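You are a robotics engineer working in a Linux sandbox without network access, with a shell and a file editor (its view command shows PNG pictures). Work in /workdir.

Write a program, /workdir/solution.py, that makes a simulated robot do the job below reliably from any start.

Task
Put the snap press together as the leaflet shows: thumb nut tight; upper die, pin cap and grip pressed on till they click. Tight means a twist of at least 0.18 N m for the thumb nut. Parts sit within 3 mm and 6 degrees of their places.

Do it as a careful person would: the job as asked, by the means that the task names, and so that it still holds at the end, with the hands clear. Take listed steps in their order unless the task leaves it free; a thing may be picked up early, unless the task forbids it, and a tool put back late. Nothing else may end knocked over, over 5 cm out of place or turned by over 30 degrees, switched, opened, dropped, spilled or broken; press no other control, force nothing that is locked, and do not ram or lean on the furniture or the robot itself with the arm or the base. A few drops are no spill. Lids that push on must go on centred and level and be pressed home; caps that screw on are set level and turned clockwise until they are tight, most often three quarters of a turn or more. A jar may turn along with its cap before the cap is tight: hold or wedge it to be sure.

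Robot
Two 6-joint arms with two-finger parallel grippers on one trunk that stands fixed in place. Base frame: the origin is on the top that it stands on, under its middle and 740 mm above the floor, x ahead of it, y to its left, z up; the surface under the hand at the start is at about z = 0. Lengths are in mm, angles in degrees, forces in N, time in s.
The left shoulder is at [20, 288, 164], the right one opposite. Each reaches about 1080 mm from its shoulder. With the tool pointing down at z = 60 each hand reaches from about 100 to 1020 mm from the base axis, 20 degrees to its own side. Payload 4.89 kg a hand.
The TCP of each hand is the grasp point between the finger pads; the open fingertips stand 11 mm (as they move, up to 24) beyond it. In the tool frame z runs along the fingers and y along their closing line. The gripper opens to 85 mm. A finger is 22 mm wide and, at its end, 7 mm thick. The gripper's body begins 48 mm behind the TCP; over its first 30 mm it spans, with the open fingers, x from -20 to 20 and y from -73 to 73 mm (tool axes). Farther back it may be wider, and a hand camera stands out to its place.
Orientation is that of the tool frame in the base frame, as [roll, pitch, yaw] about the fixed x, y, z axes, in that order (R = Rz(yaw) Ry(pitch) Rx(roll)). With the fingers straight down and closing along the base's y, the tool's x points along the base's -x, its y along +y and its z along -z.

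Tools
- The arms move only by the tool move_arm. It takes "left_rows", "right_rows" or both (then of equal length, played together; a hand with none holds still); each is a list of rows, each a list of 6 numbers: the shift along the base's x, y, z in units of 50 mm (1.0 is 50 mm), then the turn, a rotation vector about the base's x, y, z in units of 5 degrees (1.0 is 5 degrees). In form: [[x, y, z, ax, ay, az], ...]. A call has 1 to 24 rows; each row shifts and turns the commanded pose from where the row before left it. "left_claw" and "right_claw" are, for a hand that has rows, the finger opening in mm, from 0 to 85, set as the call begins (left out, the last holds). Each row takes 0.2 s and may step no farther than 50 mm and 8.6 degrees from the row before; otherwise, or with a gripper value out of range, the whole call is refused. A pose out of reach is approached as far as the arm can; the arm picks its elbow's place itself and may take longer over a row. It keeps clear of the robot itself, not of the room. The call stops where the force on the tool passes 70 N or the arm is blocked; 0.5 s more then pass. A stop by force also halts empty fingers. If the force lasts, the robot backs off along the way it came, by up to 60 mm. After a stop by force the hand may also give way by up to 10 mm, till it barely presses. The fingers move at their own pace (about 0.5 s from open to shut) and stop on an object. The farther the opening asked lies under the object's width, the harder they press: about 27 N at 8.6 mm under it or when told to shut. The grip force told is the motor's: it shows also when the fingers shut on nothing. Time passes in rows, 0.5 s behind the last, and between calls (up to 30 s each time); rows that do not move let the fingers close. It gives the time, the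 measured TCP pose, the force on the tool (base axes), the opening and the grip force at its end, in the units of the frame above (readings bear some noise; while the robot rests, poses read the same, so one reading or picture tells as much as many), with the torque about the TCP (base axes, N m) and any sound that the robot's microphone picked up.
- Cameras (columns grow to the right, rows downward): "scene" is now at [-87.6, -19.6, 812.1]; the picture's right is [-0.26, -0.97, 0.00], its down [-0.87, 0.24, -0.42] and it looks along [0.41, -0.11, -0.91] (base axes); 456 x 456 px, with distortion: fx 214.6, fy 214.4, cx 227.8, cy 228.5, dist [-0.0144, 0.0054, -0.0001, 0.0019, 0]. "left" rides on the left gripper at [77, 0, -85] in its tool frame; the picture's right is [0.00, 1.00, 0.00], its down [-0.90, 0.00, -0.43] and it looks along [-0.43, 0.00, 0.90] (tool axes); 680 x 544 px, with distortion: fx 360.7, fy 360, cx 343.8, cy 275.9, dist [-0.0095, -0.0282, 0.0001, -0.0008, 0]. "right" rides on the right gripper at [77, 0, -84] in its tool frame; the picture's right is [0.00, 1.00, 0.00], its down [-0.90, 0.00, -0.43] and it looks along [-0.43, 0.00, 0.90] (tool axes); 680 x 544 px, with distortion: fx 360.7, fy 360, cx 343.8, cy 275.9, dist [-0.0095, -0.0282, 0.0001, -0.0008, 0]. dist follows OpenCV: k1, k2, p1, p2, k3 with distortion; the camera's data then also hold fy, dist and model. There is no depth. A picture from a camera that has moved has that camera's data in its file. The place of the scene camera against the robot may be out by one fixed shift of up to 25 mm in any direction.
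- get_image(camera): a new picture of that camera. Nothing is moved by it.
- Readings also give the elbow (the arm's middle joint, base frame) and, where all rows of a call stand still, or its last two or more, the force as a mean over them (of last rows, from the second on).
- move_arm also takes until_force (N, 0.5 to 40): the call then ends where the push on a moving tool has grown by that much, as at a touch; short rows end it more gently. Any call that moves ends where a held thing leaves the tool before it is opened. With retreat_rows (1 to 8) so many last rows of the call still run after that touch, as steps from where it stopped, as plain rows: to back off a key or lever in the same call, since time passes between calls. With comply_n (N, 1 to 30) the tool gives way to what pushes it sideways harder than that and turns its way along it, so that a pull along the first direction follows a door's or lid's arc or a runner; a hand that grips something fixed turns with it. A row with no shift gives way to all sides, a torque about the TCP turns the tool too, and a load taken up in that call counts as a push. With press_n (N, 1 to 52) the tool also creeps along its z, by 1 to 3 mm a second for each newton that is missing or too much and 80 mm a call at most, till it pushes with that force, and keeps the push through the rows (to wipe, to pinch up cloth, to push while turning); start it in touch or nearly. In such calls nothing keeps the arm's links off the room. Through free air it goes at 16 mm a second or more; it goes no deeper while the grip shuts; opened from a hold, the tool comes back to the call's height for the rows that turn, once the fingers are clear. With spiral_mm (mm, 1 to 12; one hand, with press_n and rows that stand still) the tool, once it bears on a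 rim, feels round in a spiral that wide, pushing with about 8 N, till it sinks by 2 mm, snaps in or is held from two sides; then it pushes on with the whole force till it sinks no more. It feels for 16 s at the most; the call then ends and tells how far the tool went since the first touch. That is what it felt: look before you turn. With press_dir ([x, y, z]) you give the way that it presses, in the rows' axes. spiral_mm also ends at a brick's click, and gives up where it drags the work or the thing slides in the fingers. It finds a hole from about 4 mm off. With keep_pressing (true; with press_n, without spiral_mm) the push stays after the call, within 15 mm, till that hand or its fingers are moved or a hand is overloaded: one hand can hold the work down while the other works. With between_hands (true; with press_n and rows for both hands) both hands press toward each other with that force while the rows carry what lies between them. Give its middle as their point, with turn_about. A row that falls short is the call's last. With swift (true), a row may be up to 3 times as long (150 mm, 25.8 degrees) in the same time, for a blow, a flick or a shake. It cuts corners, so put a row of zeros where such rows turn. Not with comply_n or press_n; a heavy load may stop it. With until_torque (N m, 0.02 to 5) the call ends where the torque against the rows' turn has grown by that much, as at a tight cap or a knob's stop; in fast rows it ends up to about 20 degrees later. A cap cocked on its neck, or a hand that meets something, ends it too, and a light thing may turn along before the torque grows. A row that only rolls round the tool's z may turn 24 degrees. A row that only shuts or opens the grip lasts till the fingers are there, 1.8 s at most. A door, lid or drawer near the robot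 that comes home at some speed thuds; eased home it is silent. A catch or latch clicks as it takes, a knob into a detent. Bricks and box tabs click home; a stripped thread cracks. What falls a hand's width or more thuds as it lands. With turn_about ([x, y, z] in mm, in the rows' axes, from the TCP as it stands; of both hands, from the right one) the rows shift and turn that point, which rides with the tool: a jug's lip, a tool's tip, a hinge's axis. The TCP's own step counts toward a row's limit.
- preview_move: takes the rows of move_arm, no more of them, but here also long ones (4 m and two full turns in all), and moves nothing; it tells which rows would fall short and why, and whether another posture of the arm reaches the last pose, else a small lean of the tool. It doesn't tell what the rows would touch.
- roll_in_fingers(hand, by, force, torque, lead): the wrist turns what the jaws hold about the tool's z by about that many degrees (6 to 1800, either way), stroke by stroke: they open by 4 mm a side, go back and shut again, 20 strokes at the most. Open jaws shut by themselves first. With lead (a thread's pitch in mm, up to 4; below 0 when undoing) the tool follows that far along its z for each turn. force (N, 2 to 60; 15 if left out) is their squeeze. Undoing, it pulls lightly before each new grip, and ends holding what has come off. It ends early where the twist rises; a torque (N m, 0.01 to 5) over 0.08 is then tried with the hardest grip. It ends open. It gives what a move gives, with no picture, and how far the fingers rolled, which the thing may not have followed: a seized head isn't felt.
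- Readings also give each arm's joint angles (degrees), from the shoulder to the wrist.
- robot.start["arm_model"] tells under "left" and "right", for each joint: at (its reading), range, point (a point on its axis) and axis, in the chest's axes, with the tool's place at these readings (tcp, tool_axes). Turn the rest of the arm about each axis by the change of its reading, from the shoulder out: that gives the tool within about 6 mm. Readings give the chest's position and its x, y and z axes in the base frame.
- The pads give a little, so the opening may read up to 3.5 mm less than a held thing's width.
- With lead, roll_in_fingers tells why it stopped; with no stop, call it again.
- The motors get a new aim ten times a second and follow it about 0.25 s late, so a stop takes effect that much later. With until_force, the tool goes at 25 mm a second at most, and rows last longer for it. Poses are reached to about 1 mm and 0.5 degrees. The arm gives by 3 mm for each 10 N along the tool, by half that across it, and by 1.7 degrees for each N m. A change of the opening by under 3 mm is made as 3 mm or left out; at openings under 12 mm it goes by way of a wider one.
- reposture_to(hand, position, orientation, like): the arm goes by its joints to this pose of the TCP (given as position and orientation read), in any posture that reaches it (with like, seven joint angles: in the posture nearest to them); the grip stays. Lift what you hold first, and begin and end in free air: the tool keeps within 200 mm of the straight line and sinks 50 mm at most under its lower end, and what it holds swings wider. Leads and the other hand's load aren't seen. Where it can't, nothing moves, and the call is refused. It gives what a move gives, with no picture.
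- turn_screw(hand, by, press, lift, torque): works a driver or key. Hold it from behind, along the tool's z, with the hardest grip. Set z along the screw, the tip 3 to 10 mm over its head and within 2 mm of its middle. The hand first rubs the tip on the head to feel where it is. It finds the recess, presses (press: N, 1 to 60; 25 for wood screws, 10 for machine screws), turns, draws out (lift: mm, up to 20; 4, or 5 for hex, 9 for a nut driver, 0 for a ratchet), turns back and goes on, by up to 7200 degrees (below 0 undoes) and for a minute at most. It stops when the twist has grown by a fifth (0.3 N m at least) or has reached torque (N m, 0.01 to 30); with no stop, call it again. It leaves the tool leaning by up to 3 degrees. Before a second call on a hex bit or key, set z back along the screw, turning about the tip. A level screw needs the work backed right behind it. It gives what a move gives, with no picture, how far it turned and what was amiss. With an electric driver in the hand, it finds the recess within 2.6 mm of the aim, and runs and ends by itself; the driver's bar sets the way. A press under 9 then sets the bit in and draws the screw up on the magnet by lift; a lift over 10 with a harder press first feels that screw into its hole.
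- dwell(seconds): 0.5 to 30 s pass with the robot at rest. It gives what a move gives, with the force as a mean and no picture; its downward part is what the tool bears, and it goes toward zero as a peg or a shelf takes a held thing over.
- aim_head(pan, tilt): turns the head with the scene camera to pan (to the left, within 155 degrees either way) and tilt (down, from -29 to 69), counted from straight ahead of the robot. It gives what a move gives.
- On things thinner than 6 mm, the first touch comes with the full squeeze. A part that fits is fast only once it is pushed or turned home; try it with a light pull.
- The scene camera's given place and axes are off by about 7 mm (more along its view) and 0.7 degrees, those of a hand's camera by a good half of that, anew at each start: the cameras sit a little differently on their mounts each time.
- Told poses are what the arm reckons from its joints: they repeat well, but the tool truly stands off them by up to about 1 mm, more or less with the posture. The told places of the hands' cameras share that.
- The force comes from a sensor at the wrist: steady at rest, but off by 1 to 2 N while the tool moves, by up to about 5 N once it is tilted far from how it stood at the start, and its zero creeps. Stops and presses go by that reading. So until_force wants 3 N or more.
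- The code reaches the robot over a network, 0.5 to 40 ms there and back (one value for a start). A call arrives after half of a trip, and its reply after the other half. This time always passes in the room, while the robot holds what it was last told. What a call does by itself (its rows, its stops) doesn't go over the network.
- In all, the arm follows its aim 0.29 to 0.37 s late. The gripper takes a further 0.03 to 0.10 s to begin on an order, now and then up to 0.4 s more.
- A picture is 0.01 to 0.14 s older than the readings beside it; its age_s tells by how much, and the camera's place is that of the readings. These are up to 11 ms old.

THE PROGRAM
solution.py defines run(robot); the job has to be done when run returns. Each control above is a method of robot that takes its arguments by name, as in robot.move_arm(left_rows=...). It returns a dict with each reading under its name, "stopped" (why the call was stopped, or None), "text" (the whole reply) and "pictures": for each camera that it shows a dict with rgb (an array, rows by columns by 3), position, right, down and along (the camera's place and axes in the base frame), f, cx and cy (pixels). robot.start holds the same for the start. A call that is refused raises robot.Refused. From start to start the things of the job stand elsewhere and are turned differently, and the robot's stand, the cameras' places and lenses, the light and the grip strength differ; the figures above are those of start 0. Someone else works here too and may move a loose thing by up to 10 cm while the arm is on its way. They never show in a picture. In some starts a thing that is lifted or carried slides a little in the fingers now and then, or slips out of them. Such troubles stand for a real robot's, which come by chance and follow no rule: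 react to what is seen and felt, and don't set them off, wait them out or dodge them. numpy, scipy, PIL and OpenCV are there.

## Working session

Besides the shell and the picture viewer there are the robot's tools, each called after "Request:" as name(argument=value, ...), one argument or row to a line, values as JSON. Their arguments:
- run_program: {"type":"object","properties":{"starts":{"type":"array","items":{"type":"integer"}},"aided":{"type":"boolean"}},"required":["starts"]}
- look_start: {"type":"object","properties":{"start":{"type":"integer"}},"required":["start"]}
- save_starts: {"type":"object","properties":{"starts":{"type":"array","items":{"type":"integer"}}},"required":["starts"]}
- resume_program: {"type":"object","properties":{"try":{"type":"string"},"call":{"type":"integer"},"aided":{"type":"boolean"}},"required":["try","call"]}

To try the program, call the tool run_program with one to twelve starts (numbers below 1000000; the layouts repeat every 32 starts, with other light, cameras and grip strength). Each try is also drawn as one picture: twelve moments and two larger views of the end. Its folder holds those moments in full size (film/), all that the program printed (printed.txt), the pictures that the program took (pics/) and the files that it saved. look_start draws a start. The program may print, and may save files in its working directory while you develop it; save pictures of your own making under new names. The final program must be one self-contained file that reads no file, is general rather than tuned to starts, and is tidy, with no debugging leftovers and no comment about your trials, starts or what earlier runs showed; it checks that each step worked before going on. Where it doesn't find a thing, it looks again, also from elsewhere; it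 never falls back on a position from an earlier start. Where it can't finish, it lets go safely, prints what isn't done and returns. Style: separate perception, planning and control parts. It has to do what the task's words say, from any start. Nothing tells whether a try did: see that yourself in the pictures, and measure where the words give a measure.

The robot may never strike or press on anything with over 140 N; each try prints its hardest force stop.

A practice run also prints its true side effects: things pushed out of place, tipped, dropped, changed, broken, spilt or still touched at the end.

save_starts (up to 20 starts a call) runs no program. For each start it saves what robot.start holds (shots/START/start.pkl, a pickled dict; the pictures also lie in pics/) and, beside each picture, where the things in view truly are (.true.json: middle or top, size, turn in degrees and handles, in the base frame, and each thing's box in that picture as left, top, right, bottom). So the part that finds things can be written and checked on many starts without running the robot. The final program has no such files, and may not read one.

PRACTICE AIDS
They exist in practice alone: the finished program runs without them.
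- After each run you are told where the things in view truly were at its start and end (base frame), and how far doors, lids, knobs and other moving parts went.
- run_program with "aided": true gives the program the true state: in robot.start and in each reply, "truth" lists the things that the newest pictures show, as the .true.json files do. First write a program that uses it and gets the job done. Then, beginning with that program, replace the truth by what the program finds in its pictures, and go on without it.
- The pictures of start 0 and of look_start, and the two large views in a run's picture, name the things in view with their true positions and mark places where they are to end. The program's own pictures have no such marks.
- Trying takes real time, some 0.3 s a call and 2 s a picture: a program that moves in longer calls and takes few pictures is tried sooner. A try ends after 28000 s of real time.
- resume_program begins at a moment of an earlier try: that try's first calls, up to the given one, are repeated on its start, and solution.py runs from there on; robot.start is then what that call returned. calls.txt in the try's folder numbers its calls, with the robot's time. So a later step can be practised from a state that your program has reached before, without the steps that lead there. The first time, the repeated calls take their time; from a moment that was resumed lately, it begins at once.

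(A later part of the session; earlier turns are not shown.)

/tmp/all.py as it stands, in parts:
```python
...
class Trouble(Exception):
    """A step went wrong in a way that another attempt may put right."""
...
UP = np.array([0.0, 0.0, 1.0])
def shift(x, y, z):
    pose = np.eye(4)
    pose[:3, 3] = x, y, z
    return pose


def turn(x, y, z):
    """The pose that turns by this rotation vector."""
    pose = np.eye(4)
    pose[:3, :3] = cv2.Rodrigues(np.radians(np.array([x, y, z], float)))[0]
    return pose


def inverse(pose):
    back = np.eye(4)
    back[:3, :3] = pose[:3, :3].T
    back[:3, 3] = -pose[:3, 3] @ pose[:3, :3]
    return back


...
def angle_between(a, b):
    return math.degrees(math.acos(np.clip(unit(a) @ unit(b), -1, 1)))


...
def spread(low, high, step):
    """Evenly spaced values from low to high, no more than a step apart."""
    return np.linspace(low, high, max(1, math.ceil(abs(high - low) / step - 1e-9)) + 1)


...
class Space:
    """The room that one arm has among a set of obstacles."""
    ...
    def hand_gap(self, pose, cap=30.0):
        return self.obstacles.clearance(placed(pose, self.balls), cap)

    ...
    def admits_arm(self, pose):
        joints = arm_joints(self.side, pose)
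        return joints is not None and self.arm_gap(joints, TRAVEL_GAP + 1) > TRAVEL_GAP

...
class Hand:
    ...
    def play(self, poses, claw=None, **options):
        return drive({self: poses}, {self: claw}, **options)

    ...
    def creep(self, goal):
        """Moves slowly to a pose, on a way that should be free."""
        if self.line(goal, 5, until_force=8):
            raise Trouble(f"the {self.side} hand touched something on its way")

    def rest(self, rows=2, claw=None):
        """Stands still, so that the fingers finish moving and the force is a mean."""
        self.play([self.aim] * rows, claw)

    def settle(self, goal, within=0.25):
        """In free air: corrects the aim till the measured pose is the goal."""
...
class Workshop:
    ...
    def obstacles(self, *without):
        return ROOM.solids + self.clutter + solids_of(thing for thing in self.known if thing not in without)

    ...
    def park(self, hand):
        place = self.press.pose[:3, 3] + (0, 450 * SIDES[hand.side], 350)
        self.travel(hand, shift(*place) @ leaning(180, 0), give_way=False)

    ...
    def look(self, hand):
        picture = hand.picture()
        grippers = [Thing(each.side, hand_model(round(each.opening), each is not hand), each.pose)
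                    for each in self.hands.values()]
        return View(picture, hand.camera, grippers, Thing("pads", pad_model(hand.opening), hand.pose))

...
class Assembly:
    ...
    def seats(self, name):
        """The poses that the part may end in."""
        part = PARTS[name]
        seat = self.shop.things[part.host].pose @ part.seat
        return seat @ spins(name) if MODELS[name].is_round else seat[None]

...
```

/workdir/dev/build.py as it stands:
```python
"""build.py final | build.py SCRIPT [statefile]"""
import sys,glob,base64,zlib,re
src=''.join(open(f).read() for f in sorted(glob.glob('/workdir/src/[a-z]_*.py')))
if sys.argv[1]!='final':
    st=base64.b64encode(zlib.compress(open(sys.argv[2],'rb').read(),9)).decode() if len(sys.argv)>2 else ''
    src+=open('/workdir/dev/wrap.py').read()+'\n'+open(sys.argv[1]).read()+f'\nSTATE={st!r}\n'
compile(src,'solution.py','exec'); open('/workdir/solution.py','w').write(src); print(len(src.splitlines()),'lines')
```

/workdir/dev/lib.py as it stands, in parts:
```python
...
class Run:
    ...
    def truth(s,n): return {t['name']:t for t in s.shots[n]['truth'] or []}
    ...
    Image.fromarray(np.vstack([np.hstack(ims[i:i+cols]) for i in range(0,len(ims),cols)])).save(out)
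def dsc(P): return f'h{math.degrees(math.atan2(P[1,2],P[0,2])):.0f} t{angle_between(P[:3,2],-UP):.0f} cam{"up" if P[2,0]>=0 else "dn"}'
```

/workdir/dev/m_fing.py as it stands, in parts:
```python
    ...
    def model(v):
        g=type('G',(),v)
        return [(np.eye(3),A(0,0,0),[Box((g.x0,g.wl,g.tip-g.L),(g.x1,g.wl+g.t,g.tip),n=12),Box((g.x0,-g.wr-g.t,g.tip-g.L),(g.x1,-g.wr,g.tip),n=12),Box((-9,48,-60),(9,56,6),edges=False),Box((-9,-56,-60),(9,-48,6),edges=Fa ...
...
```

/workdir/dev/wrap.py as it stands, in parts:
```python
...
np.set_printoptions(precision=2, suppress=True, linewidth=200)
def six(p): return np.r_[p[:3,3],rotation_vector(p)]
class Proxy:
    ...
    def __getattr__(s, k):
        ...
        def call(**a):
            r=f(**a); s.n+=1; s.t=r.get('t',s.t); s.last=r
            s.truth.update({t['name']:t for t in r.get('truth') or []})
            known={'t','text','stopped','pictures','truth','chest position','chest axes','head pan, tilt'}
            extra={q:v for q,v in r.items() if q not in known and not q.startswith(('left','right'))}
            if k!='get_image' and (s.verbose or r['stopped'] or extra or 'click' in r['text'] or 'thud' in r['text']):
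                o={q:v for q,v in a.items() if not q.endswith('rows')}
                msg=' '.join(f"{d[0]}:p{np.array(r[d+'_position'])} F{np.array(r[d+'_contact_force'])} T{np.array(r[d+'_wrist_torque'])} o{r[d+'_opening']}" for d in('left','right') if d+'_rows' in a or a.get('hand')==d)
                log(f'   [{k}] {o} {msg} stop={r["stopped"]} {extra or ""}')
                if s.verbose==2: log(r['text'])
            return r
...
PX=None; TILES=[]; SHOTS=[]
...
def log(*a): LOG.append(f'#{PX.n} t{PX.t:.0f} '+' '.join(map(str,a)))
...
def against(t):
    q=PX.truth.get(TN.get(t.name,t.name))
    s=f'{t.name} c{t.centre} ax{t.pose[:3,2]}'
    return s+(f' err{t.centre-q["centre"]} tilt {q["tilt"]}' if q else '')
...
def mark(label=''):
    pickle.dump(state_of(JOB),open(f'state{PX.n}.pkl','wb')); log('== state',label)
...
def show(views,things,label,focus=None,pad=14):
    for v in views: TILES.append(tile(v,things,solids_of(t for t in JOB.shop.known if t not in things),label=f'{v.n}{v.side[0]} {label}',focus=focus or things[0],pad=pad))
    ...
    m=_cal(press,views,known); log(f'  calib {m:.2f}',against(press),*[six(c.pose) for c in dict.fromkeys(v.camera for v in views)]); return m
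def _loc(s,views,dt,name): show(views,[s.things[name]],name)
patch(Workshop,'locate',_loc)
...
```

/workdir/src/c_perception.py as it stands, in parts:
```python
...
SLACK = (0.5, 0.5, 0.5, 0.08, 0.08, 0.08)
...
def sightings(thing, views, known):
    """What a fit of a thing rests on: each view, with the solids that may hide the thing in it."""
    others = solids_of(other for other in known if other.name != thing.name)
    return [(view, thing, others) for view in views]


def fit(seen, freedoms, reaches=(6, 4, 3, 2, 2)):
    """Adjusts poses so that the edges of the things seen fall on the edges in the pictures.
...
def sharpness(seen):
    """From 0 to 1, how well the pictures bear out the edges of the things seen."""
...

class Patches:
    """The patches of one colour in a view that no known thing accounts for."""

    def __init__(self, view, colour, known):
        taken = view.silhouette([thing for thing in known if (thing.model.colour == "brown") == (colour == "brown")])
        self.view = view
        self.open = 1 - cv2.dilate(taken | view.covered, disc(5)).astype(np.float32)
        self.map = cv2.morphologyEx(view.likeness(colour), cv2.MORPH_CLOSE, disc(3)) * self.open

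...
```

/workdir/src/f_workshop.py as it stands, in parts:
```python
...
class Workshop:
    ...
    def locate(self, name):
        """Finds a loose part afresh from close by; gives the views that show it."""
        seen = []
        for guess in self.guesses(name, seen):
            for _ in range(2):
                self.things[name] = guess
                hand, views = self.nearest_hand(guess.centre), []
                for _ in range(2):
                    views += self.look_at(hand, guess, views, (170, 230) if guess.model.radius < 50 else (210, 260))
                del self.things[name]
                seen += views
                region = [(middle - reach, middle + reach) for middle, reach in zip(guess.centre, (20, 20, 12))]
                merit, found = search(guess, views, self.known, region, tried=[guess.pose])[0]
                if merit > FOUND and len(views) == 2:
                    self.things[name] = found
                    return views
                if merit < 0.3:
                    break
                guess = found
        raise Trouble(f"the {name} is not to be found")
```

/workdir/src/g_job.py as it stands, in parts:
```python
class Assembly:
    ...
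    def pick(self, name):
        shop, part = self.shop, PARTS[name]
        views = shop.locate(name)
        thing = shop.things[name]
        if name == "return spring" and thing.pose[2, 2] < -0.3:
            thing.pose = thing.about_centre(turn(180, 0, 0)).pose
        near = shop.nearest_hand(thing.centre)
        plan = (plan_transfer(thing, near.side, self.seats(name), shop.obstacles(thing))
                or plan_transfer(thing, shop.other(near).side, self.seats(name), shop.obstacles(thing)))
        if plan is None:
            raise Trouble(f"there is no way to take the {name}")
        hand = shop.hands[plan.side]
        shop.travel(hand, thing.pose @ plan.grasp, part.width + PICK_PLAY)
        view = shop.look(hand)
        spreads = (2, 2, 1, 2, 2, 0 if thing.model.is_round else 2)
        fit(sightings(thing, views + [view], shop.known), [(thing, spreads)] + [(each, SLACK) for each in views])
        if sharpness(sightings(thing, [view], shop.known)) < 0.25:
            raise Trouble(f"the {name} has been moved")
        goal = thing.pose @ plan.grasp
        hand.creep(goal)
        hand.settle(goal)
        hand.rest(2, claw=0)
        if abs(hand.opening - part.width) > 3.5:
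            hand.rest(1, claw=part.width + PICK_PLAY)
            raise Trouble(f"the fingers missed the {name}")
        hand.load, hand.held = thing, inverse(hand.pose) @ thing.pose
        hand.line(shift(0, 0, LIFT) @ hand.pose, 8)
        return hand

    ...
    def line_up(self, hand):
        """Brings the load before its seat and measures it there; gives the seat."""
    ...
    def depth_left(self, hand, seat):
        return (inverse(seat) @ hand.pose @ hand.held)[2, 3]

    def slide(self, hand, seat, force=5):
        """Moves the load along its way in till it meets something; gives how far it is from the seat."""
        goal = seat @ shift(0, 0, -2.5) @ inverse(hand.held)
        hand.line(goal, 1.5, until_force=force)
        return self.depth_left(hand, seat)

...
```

```bash
cd /workdir; python3 - <<'EOF'
s=open('src/g_job.py').read()
a=s.index('        view = shop.look(hand)\n        spreads'); b=s.index('        hand.rest(2, claw=0)')
s=s[:a]+'''        for _ in range(2):
            views.append(shop.look(hand))
            if not follow_up(thing, views, shop.known):
                raise Trouble(f"the {name} has been moved")
            hand.creep(thing.pose @ plan.grasp)
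            hand.settle(thing.pose @ plan.grasp)
'''+s[b:]
open('src/g_job.py','w').write(s)
s=open('src/c_perception.py').read()
s=s.replace('''class Patches:''','''def follow_up(thing, views, known):
    """Corrects the pose of a thing that lies still by the last of these views; tells whether it is there."""
    spreads = (2, 2, 1, 2, 2, 0 if thing.model.is_round else 2)
    fit(sightings(thing, views, known), [(thing, spreads)] + [(view, SLACK) for view in views[:-1]])
    return sharpness(sightings(thing, views[-1:], known)) > 0.25


class Patches:''')
open('src/c_perception.py','w').write(s)
s=open('dev/wrap.py').read()
s=s.replace('''def _loc(''','''_fu=follow_up
def follow_up(thing,views,known):
    c=thing.centre; r=_fu(thing,views,known); m=sharpness(sightings(thing,views[-1:],known)); log(f'  follow {m:.2f} d{thing.centre-c}',against(thing)); show(views[-1:],[thing],f'follow {m:.2f}'); return r
def retry(f,*a):
    for k in range(3):
        try: return f(*a)
        except Trouble as e: log('TROUBLE',e)
    raise Trouble('gave up')
def _loc(''')
s=s.replace("extra={q:v for q,v in r.items() if q not in known and not q.startswith(('left','right'))}","extra={q:v for q,v in r.items() if q not in known and not q.startswith(('left','right','stopped in'))}")
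s=s.replace('''stop={r["stopped"]} {extra''','''stop={(r["stopped"] or '').replace('the force on the tool changed by as much as was asked; the commanded pose now lies on the row','ASKED').replace("'s line, as far along as the tool got",'')} {extra''')
open('dev/wrap.py','w').write(s)
EOF
cat > dev/s/s2.py <<'EOF'
def script(job,shop):
    h=retry(job.pick,'thumb nut'); seat=job.line_up(h); mark('nut lined up')
    PX.verbose=2
    job.slide(h,seat,4); mark('nut touched')
    PX.verbose=1
    ax=shift(*seat[:3,3])
    base=h.pose
    log('pose',dsc(base) if 0 else base[:3,2])
    h.play([h.aim]*3,press_n=5,press_dir=[0,0,-1]); log('left',job.depth_left(h,seat))
    for k in range(3):
        p=h.pose
        h.play([ax@turn(0,0,-a)@inverse(ax)@p for a in (5,10,15,20)],press_n=5,press_dir=[0,0,-1]); log('left',job.depth_left(h,seat))
    mark('turned')
EOF
python3 dev/build.py dev/s/s2.py runs/012_start5/state71.pkl; sed -n 68,74p runs/012_start5/calls.txt; head -3 runs/012_start5/calls.txt
```

```text
1871 lines
68 134.5 s move_arm
69 139.1 s move_arm
70 140.3 s move_arm
71 142.4 s move_arm
72 143.5 s move_arm
73 149.8 s move_arm
74 151.0 s move_arm
1 1.1 s move_arm
2 2.0 s move_arm
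3 4.0 s move_arm
```

Request:
resume_program(
  try="012_start5",
  call=71,
  aided=true,
)

```text
start 5: the program ran to its end; ended at 244 s after 70 calls; force stops 0; side effects: sp nut is still touched; picture: runs/013_start5/film.png
truly, at the start (base frame, mm): lower die middle [388.0, 224.0, 31.0], turned 93.0 degrees; edge guide middle [357.0, -256.0, 29.0], turned 2.0 degrees; guide bushing middle [257.0, 258.0, 27.0], turned 147.0 degrees; return spring middle [301.0, 205.0, 21.0], turned 13.0 degrees; ram middle [383.0, 314.0, 53.0], turned 93.0 degrees; press lever middle [431.0, -233.0, 40.0], turned -88.0 degrees; pivot pin middle [275.0, -183.0, 34.0], turned 92.0 degrees; thumb nut middle [216.0, 399.0, 8.0], turned 38.0 degrees; upper die middle [268.0, 218.0, 16.0], turned 93.0 degrees; pin cap middle [313.0, -258.0, 15.0], turned 156.0 degrees; lever grip middle [316.0, -399.0, 12.0], turned 115.0 degrees; press leaflet middle [585.0, -240.0, 133.0], turned -90.0 degrees; small neck band middle [500.0, 347.0, 2.0], its own corners [[465.0, 268.0, 1.0], [531.0, 267.0, 1.0], [534.0, 268.0, 2.0], [468.0, 268.0, 3.0]], 56% lying open; lever board middle [357.0, -251.0, 15.0], turned -88.0 degrees; press frame middle [330.0, 30.0, 98.0], turned -90.0 degrees; small parts board middle [325.0, 266.0, 15.0], turned -87.0 degrees
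truly, at the end (base frame, mm): lower die middle [388.0, 224.0, 31.0], turned 93.0 degrees; edge guide middle [325.0, 35.0, 41.0], turned -90.0 degrees; guide bushing middle [257.0, 258.0, 27.0], turned 147.0 degrees; return spring middle [301.0, 205.0, 21.0], turned 13.0 degrees; ram middle [383.0, 314.0, 53.0], turned 93.0 degrees; press lever middle [432.0, -231.0, 40.0], turned -88.0 degrees; pivot pin middle [275.0, -183.0, 34.0], turned 93.0 degrees; thumb nut middle [260.0, 35.0, 48.0], turned -133.0 degrees; upper die middle [268.0, 218.0, 16.0], turned 93.0 degrees; lever grip middle [316.0, -399.0, 12.0], turned 115.0 degrees; press frame middle [330.0, 30.0, 98.0], turned -90.0 degrees; small parts board middle [325.0, 266.0, 15.0], turned -87.0 degrees; lever board middle [358.0, -249.0, 15.0], turned -87.0 degrees; press leaflet middle [585.0, -240.0, 133.0], turned -90.0 degrees; small neck band middle [500.0, 347.0, 2.0], its own corners [[465.0, 268.0, 1.0], [531.0, 267.0, 1.0], [534.0, 268.0, 2.0], [468.0, 268.0, 3.0]], 56% lying open
```

```bash
cd /workdir; ls runs | tail -1; cat runs/013_*/log.txt | cut -c1-400
```

```text
013_start5
#80 t162   search 0.75 thumb nut c[215.9  398.51   6.99] ax[ 0.01 -0.01  1.  ] err[-0.1  -0.49 -1.01] tilt 0 1s
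#80 t162   plan left tcp[ 6.98 -0.   27.67] pick h179 t20 camup set h-60 t20 camup 0s
#83 t166   follow 0.72 d[0.05 0.67 0.61] thumb nut c[215.95 399.18   7.6 ] ax[-0.01 -0.    1.  ] err[-0.05  0.18 -0.4 ] tilt 0
#90 t173   follow 0.68 d[ 0.26 -0.01  0.1 ] thumb nut c[216.21 399.17   7.7 ] ax[-0.01  0.    1.  ] err[ 0.21  0.17 -0.3 ] tilt 0
#97 t180 TROUBLE the fingers missed the thumb nut
#104 t187   search 0.75 thumb nut c[216.24 398.89   7.79] ax[-0.01  0.02  1.  ] err[ 0.24 -0.11 -0.21] tilt 0 2s
#104 t187   plan left tcp[ 3.98 -4.75 26.74] pick h130 t29 camup set h0 t30 camup 0s
#108 t196   follow 0.65 d[ 0.13 -0.71  0.23] thumb nut c[216.38 398.18   8.03] ax[-0.01  0.02  1.  ] err[ 0.38 -0.82  0.03] tilt 0
#115 t202   follow 0.55 d[ 0.04  0.25 -0.25] thumb nut c[216.42 398.44   7.78] ax[-0.01  0.02  1.  ] err[ 0.42 -0.56 -0.22] tilt 0
#122 t209   picked thumb nut opening 28.1 cpu 4s
#122 t209 == state picked thumb nut
#132 t233   gauge 0.73 views 2 d[1.16 0.5  0.75] r[-0.39  0.89 -0.24] slack [ 0.74 -1.24 -0.58] [-0.78 -0.37  0.45] thumb nut c[261.54  34.32  61.03] ax[-0.02  0.01  1.  ] err[0.54 0.32 0.03] tilt 2 | host [0. 0. 0.]
#136 t236 == state nut lined up
#137 t238    [move_arm] {'until_force': 4} l:p[253.4  34.2  72. ] F[ 0.1  1.3 -0.8] T[-0.03 -0.03 -0.14] o28.1 stop=stopped in row 8 (left hand): ASKED 
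#137 t238 t: 238.5
left_position: [253.4, 34.2, 72.0]
left_orientation: [-179.4, -29.2, -0.1]
left_contact_force: [0.1, 1.3, -0.8]
left_wrist_torque: [-0.03, -0.03, -0.14]
left_opening: 28.1
left_grip_force: 43.9
left_joint angles: [59.3, 8.2, 0.0, 138.5, 162.2, 115.1, -124.1]
left_elbow: [85.0, 364.0, 584.9]
right_position: [398.7, 34.6, 153.0]
right_orientation: [179.6, 59.8, -0.5]
right_contact_force: [-1.2, -1.0, 2.2]
right_wrist_torque: [0.13, -0.42, -0.12]
right_opening: 85.2
right_grip_force: 0.0
right_joint angles: [28.8, 40.2, 0.0, 69.3, 53.1, 65.3, -164.3]
right_elbow: [297.0, -282.0, 489.0]
left joints allow a turn about the tool's z of: [50.0, -300.0]
chest position: [0.1, -0.1, 164.1]
chest axes: [[1.0, 0.0, 0.0], [0.0, 1.0, 0.0], [0.0, 0.0, 1.0]]
stopped in row 8 (left hand): the force on the tool changed by as much as was asked; the commanded pose now lies on the row's line, as far along as the tool got
#137 t238   slide left 10.59 F[ 0.1  1.3 -0.8]
#137 t238 == state nut touched
#137 t238 pose [ 0.49  0.01 -0.87]
#138 t240    [move_arm] {'press_n': 5, 'press_dir': [0, 0, -1]} l:p[253.3  34.5  68.4] F[-0.6  3.7  3.1] T[ 0.04 -0.03 -0.12] o28.1 stop= 
#138 t240 left 7.003931965583124
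#139 t241    [move_arm] {'press_n': 5, 'press_dir': [0, 0, -1]} l:p[253.5  36.9  68.3] F[-0.6  1.4  6.3] T[ 0.13  0.02 -0.06] o28.1 stop= 
#139 t241 left 6.903931964472477
#140 t243    [move_arm] {'press_n': 5, 'press_dir': [0, 0, -1]} l:p[254.6  38.5  68.4] F[-1.5  0.5  6.6] T[ 0.28 -0.07  0.  ] o28.1 stop= 
#140 t243 left 7.0062127595782755
#141 t244    [move_arm] {'press_n': 5, 'press_dir': [0, 0, -1]} l:p[254.6  38.7  68.3] F[2.  4.  3.3] T[ 0.35 -0.16  0.01] o28.1 stop= 
#141 t244 left 6.91768664727331
#141 t244 == state turned
#141 t244 end
```

```bash
cd /workdir; python3 - <<'EOF'
s=open('dev/wrap.py').read()
s=s.replace("(s.verbose or r['stopped']","(s.verbose or a.get('left_claw')==0 or a.get('right_claw')==0 or r['stopped']")
s=s.replace('''o{r[d+'_opening']}"''','''o{r[d+'_opening']} g{r[d+'_grip_force']}"''')
s=s.replace("def six(p)","def dsc(P): return f'h{math.degrees(math.atan2(P[1,2],P[0,2])):.0f} t{angle_between(P[:3,2],-UP):.0f} cam{\"up\" if P[2,0]>=0 else \"dn\"}'\ndef six(p)")
open('dev/wrap.py','w').write(s)
EOF
cat > dev/s/s3.py <<'EOF'
def script(job,shop):
    h=shop.hands['left']; nut=h.load; seat=job.seats('thumb nut')[0]
    PX.verbose=1
    ax=shift(*seat[:3,3])
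    sw=lambda p,a: ax@turn(0,0,a)@inverse(ax)@p
    shop.park(shop.hands['right'])
    sp=Space('left',shop.obstacles(nut),38)
    p0=h.pose
    log([(a,round(sp.hand_gap(sw(p0,a))),sp.admits_arm(sw(p0,a))) for a in range(-60,150,10)])
    ok=[a for a in range(-60,150,5) if sp.hand_gap(shift(0,0,-6)@sw(p0,a))>1.5 and sp.admits_arm(sw(p0,a))]
    lo,hi=min(ok),max(ok); log(lo,hi); at=0
    for k in range(12):
        h.rest(1,claw=37)
        p=sw(h.pose,-at); p[:2,3]=p0[:2,3]; p[:3,:3]=p0[:3,:3]
        h.play([sw(p,a) for a in spread(at,hi,8)[1:]]); h.settle(sw(p,hi),0.4)
        h.rest(1,claw=0)
        t=h.play([sw(p,a) for a in spread(hi,lo,6)[1:]],press_n=5,press_dir=[0,0,-1],until_torque=0.25); at=lo
        log('left',job.depth_left(h,seat),dsc(h.pose),PX.truth['thumb nut'])
        if t: break
    mark('turned')
    h.rest(3); shop.look(h); log(PX.truth['thumb nut'])
EOF
python3 dev/build.py dev/s/s3.py runs/013_start5/state141.pkl; tail -3 runs/013_start5/calls.txt
```

```text
1880 lines
139 241.2 s move_arm
140 242.7 s move_arm
141 243.5 s move_arm
```

Request:
resume_program(
  try="013_start5",
  call=141,
  aided=true,
)

```text
start 5: the program ran to its end; ended at 264 s after 10 calls; force stops 0; side effects: sp nut is still touched; picture: runs/014_start5/film.png
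truly, at the start (base frame, mm): lower die middle [388.0, 224.0, 31.0], turned 93.0 degrees; edge guide middle [357.0, -256.0, 29.0], turned 2.0 degrees; guide bushing middle [257.0, 258.0, 27.0], turned 147.0 degrees; return spring middle [301.0, 205.0, 21.0], turned 13.0 degrees; ram middle [383.0, 314.0, 53.0], turned 93.0 degrees; press lever middle [431.0, -233.0, 40.0], turned -88.0 degrees; pivot pin middle [275.0, -183.0, 34.0], turned 92.0 degrees; thumb nut middle [216.0, 399.0, 8.0], turned 38.0 degrees; upper die middle [268.0, 218.0, 16.0], turned 93.0 degrees; pin cap middle [313.0, -258.0, 15.0], turned 156.0 degrees; lever grip middle [316.0, -399.0, 12.0], turned 115.0 degrees; press leaflet middle [585.0, -240.0, 133.0], turned -90.0 degrees; small neck band middle [500.0, 347.0, 2.0], its own corners [[465.0, 268.0, 1.0], [531.0, 267.0, 1.0], [534.0, 268.0, 2.0], [468.0, 268.0, 3.0]], 56% lying open; lever board middle [357.0, -251.0, 15.0], turned -88.0 degrees; press frame middle [330.0, 30.0, 98.0], turned -90.0 degrees; small parts board middle [325.0, 266.0, 15.0], turned -87.0 degrees
truly, at the end (base frame, mm): lower die middle [388.0, 224.0, 31.0], turned 93.0 degrees; edge guide middle [325.0, 35.0, 41.0], turned -90.0 degrees; guide bushing middle [257.0, 258.0, 27.0], turned 147.0 degrees; return spring middle [301.0, 205.0, 21.0], turned 13.0 degrees; ram middle [383.0, 314.0, 53.0], turned 93.0 degrees; press lever middle [432.0, -231.0, 40.0], turned -88.0 degrees; pivot pin middle [275.0, -183.0, 34.0], turned 93.0 degrees; thumb nut middle [260.0, 35.0, 48.0], turned 128.0 degrees; upper die middle [268.0, 218.0, 16.0], turned 93.0 degrees; pin cap middle [315.0, -257.0, 15.0], turned 157.0 degrees; lever grip middle [316.0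, -399.0, 12.0], turned 115.0 degrees; press frame middle [330.0, 30.0, 98.0], turned -90.0 degrees; small parts board middle [325.0, 266.0, 15.0], turned -87.0 degrees; lever board middle [358.0, -249.0, 15.0], turned -87.0 degrees; orange shorts middle [275.0, -495.0, 42.0], its own corners (two of the hem, then the upper outer ends) [[227.0, -467.0, 1.0], [261.0, -551.0, 1.0], [313.0, -519.0, 4.0], [312.0, -470.0, 1.0]], the middle of its top edge [349.0, -475.0, 2.0], 19% lying open; small neck band middle [500.0, 347.0, 2.0], its own corners [[465.0, 268.0, 1.0], [531.0, 267.0, 1.0], [534.0, 268.0, 2.0], [468.0, 268.0, 3.0]], 56% lying open
KeyError('thumb nut')
```

```bash
cd /workdir; ls runs | tail -1; cat runs/014_*/log.txt | grep -v "{} l" | cut -c1-300
```

```text
014_start5
#142 t249    [move_arm] {} r:p[ 371.4 -374.8  353.9] F[ 0.  -0.3  0.9] T[ 0.04 -0.02 -0.01] o85.2 g0.0 stop= 
#143 t251    [move_arm] {} r:p[ 330.4 -419.5  350.7] F[0.9 0.2 0.4] T[0.   0.13 0.  ] o85.2 g0.1 stop= 
#143 t251 [(-60, -19, np.False_), (-50, -14, np.True_), (-40, -8, np.True_), (-30, 1, np.True_), (-20, 8, np.True_), (-10, 8, False), (0, 8, False), (10, 8, np.True_), (20, 8, np.True_), (30, 8, np.True_), (40, 9, np.True_), (50, 9, np.True_), (60, 8, np.True_), (70, 7, np.True_), (80, 4, np.True_),
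#143 t251 -25 100
#144 t252    [move_arm] {'left_claw': 37.0} l:p[254.8  39.   68.1] F[-0.8 -0.6  0.6] T[ 0.19 -0.04 -0.05] o36.8 g0.1 stop= 
#150 t260    [move_arm] {'left_claw': 0.0} l:p[256.7  29.3  67.7] F[-2.   2.9 -0.8] T[-0.15 -0.06 -0.04] o28.1 g43.7 stop= 
#151 t264    [move_arm] {'press_n': 5, 'press_dir': [0, 0, -1], 'until_torque': 0.25} l:p[254.5  38.9  67.3] F[2.5 3.6 2.2] T[ 0.17 -0.01 -0.01] o27.6 g43.9 stop= 
#151 t264 Traceback (most recent call last):
  File "solution.py", line 1854, in run
    try: script(JOB,JOB.shop)
         ~~~~~~^^^^^^^^^^^^^^
  File "solution.py", line 1875, in script
    log('left',job.depth_left(h,seat),dsc(h.pose),PX.truth['thumb nut'])
                                                  ~~~~~~~~^^^^^^^^^^^^^
KeyError: 'thumb nut'

#151 t264 end
```

```bash
cd /workdir; sed -i "s/,dsc(h.pose),PX.truth\['thumb nut'\])/,dsc(h.pose))/; s/range(12)/range(16)/" dev/s/s3.py; python3 dev/build.py dev/s/s3.py runs/013_start5/state141.pkl
```

```text
1880 lines
```

Request:
resume_program(
  try="013_start5",
  call=141,
  aided=true,
)

```text
start 5: the program ran to its end; ended at 266 s after 12 calls; force stops 0; side effects: none; picture: runs/015_start5/film.png
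truly, at the start (base frame, mm): lower die middle [388.0, 224.0, 31.0], turned 93.0 degrees; edge guide middle [357.0, -256.0, 29.0], turned 2.0 degrees; guide bushing middle [257.0, 258.0, 27.0], turned 147.0 degrees; return spring middle [301.0, 205.0, 21.0], turned 13.0 degrees; ram middle [383.0, 314.0, 53.0], turned 93.0 degrees; press lever middle [431.0, -233.0, 40.0], turned -88.0 degrees; pivot pin middle [275.0, -183.0, 34.0], turned 92.0 degrees; thumb nut middle [216.0, 399.0, 8.0], turned 38.0 degrees; upper die middle [268.0, 218.0, 16.0], turned 93.0 degrees; pin cap middle [313.0, -258.0, 15.0], turned 156.0 degrees; lever grip middle [316.0, -399.0, 12.0], turned 115.0 degrees; press leaflet middle [585.0, -240.0, 133.0], turned -90.0 degrees; small neck band middle [500.0, 347.0, 2.0], its own corners [[465.0, 268.0, 1.0], [531.0, 267.0, 1.0], [534.0, 268.0, 2.0], [468.0, 268.0, 3.0]], 56% lying open; lever board middle [357.0, -251.0, 15.0], turned -88.0 degrees; press frame middle [330.0, 30.0, 98.0], turned -90.0 degrees; small parts board middle [325.0, 266.0, 15.0], turned -87.0 degrees
truly, at the end (base frame, mm): lower die middle [388.0, 224.0, 31.0], turned 93.0 degrees; edge guide middle [325.0, 35.0, 41.0], turned -90.0 degrees; guide bushing middle [257.0, 258.0, 27.0], turned 147.0 degrees; return spring middle [301.0, 205.0, 21.0], turned 13.0 degrees; ram middle [383.0, 314.0, 53.0], turned 93.0 degrees; press lever middle [432.0, -231.0, 40.0], turned -88.0 degrees; pivot pin middle [275.0, -183.0, 34.0], turned 93.0 degrees; thumb nut middle [260.0, 35.0, 48.0], turned 127.0 degrees; upper die middle [268.0, 218.0, 16.0], turned 93.0 degrees; pin cap middle [315.0, -257.0, 15.0], turned 157.0 degrees; lever grip middle [316.0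, -399.0, 12.0], turned 115.0 degrees; press frame middle [330.0, 30.0, 98.0], turned -90.0 degrees; small parts board middle [325.0, 266.0, 15.0], turned -87.0 degrees; lever board middle [358.0, -249.0, 15.0], turned -87.0 degrees; orange shorts middle [275.0, -495.0, 42.0], its own corners (two of the hem, then the upper outer ends) [[227.0, -467.0, 1.0], [261.0, -551.0, 1.0], [313.0, -519.0, 4.0], [312.0, -470.0, 1.0]], the middle of its top edge [349.0, -475.0, 2.0], 19% lying open; small neck band middle [500.0, 347.0, 2.0], its own corners [[465.0, 268.0, 1.0], [531.0, 267.0, 1.0], [534.0, 268.0, 2.0], [468.0, 268.0, 3.0]], 56% lying open
Refused('row 1 steps farther than a row can; nothing moved')
```

```bash
cd /workdir; ls runs | tail -1; cat runs/015_*/log.txt | grep -v "{} l\|left_claw" | cut -c1-300
```

```text
015_start5
#142 t249    [move_arm] {} r:p[ 371.7 -375.2  354. ] F[-0.2 -0.2  0.9] T[ 0.04 -0.05  0.  ] o85.2 g0.1 stop= 
#143 t251    [move_arm] {} r:p[ 330.2 -420.   350.2] F[ 0.5 -0.4  0.5] T[ 0.08  0.06 -0.01] o85.2 g0.1 stop= 
#143 t251 [(-60, -19, np.False_), (-50, -14, np.True_), (-40, -8, np.True_), (-30, 1, np.True_), (-20, 8, np.True_), (-10, 8, False), (0, 8, False), (10, 8, np.True_), (20, 8, np.True_), (30, 8, np.True_), (40, 9, np.True_), (50, 9, np.True_), (60, 8, np.True_), (70, 7, np.True_), (80, 4, np.True_),
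#143 t251 -25 100
#151 t264    [move_arm] {'press_n': 5, 'press_dir': [0, 0, -1], 'until_torque': 0.25} l:p[254.1  39.   67.6] F[-0.9  4.4  3.2] T[ 0.19 -0.01 -0.01] o27.6 g43.9 stop= 
#151 t264 left 6.222211693161743 h-39 t29 camup
#152 t266 Traceback (most recent call last):
  File "solution.py", line 1854, in run
    try: script(JOB,JOB.shop)
         ~~~~~~^^^^^^^^^^^^^^
  File "solution.py", line 1872, in script
    h.play([sw(p,a) for a in spread(at,hi,8)[1:]]); h.settle(sw(p,hi),0.4)
    ~~~~~~^^^^^^^^^^^^^^^^^^^^^^^^^^^^^^^^^^^^^^^^
  File "solution.py", line 1382, in play
    return drive({self: poses}, {self: claw}, **options)
  File "solution.py", line 1321, in drive
    reply = leader.robot.move_arm(**call, **options)
  File "solution.py", line 1749, in call
    r=f(**a); s.n+=1; s.t=r.get('t',s.t); s.last=r
           ~~~~~~~~~~~~^^
Refused: row 1 steps farther than a row can; nothing moved

#152 t266 end
```

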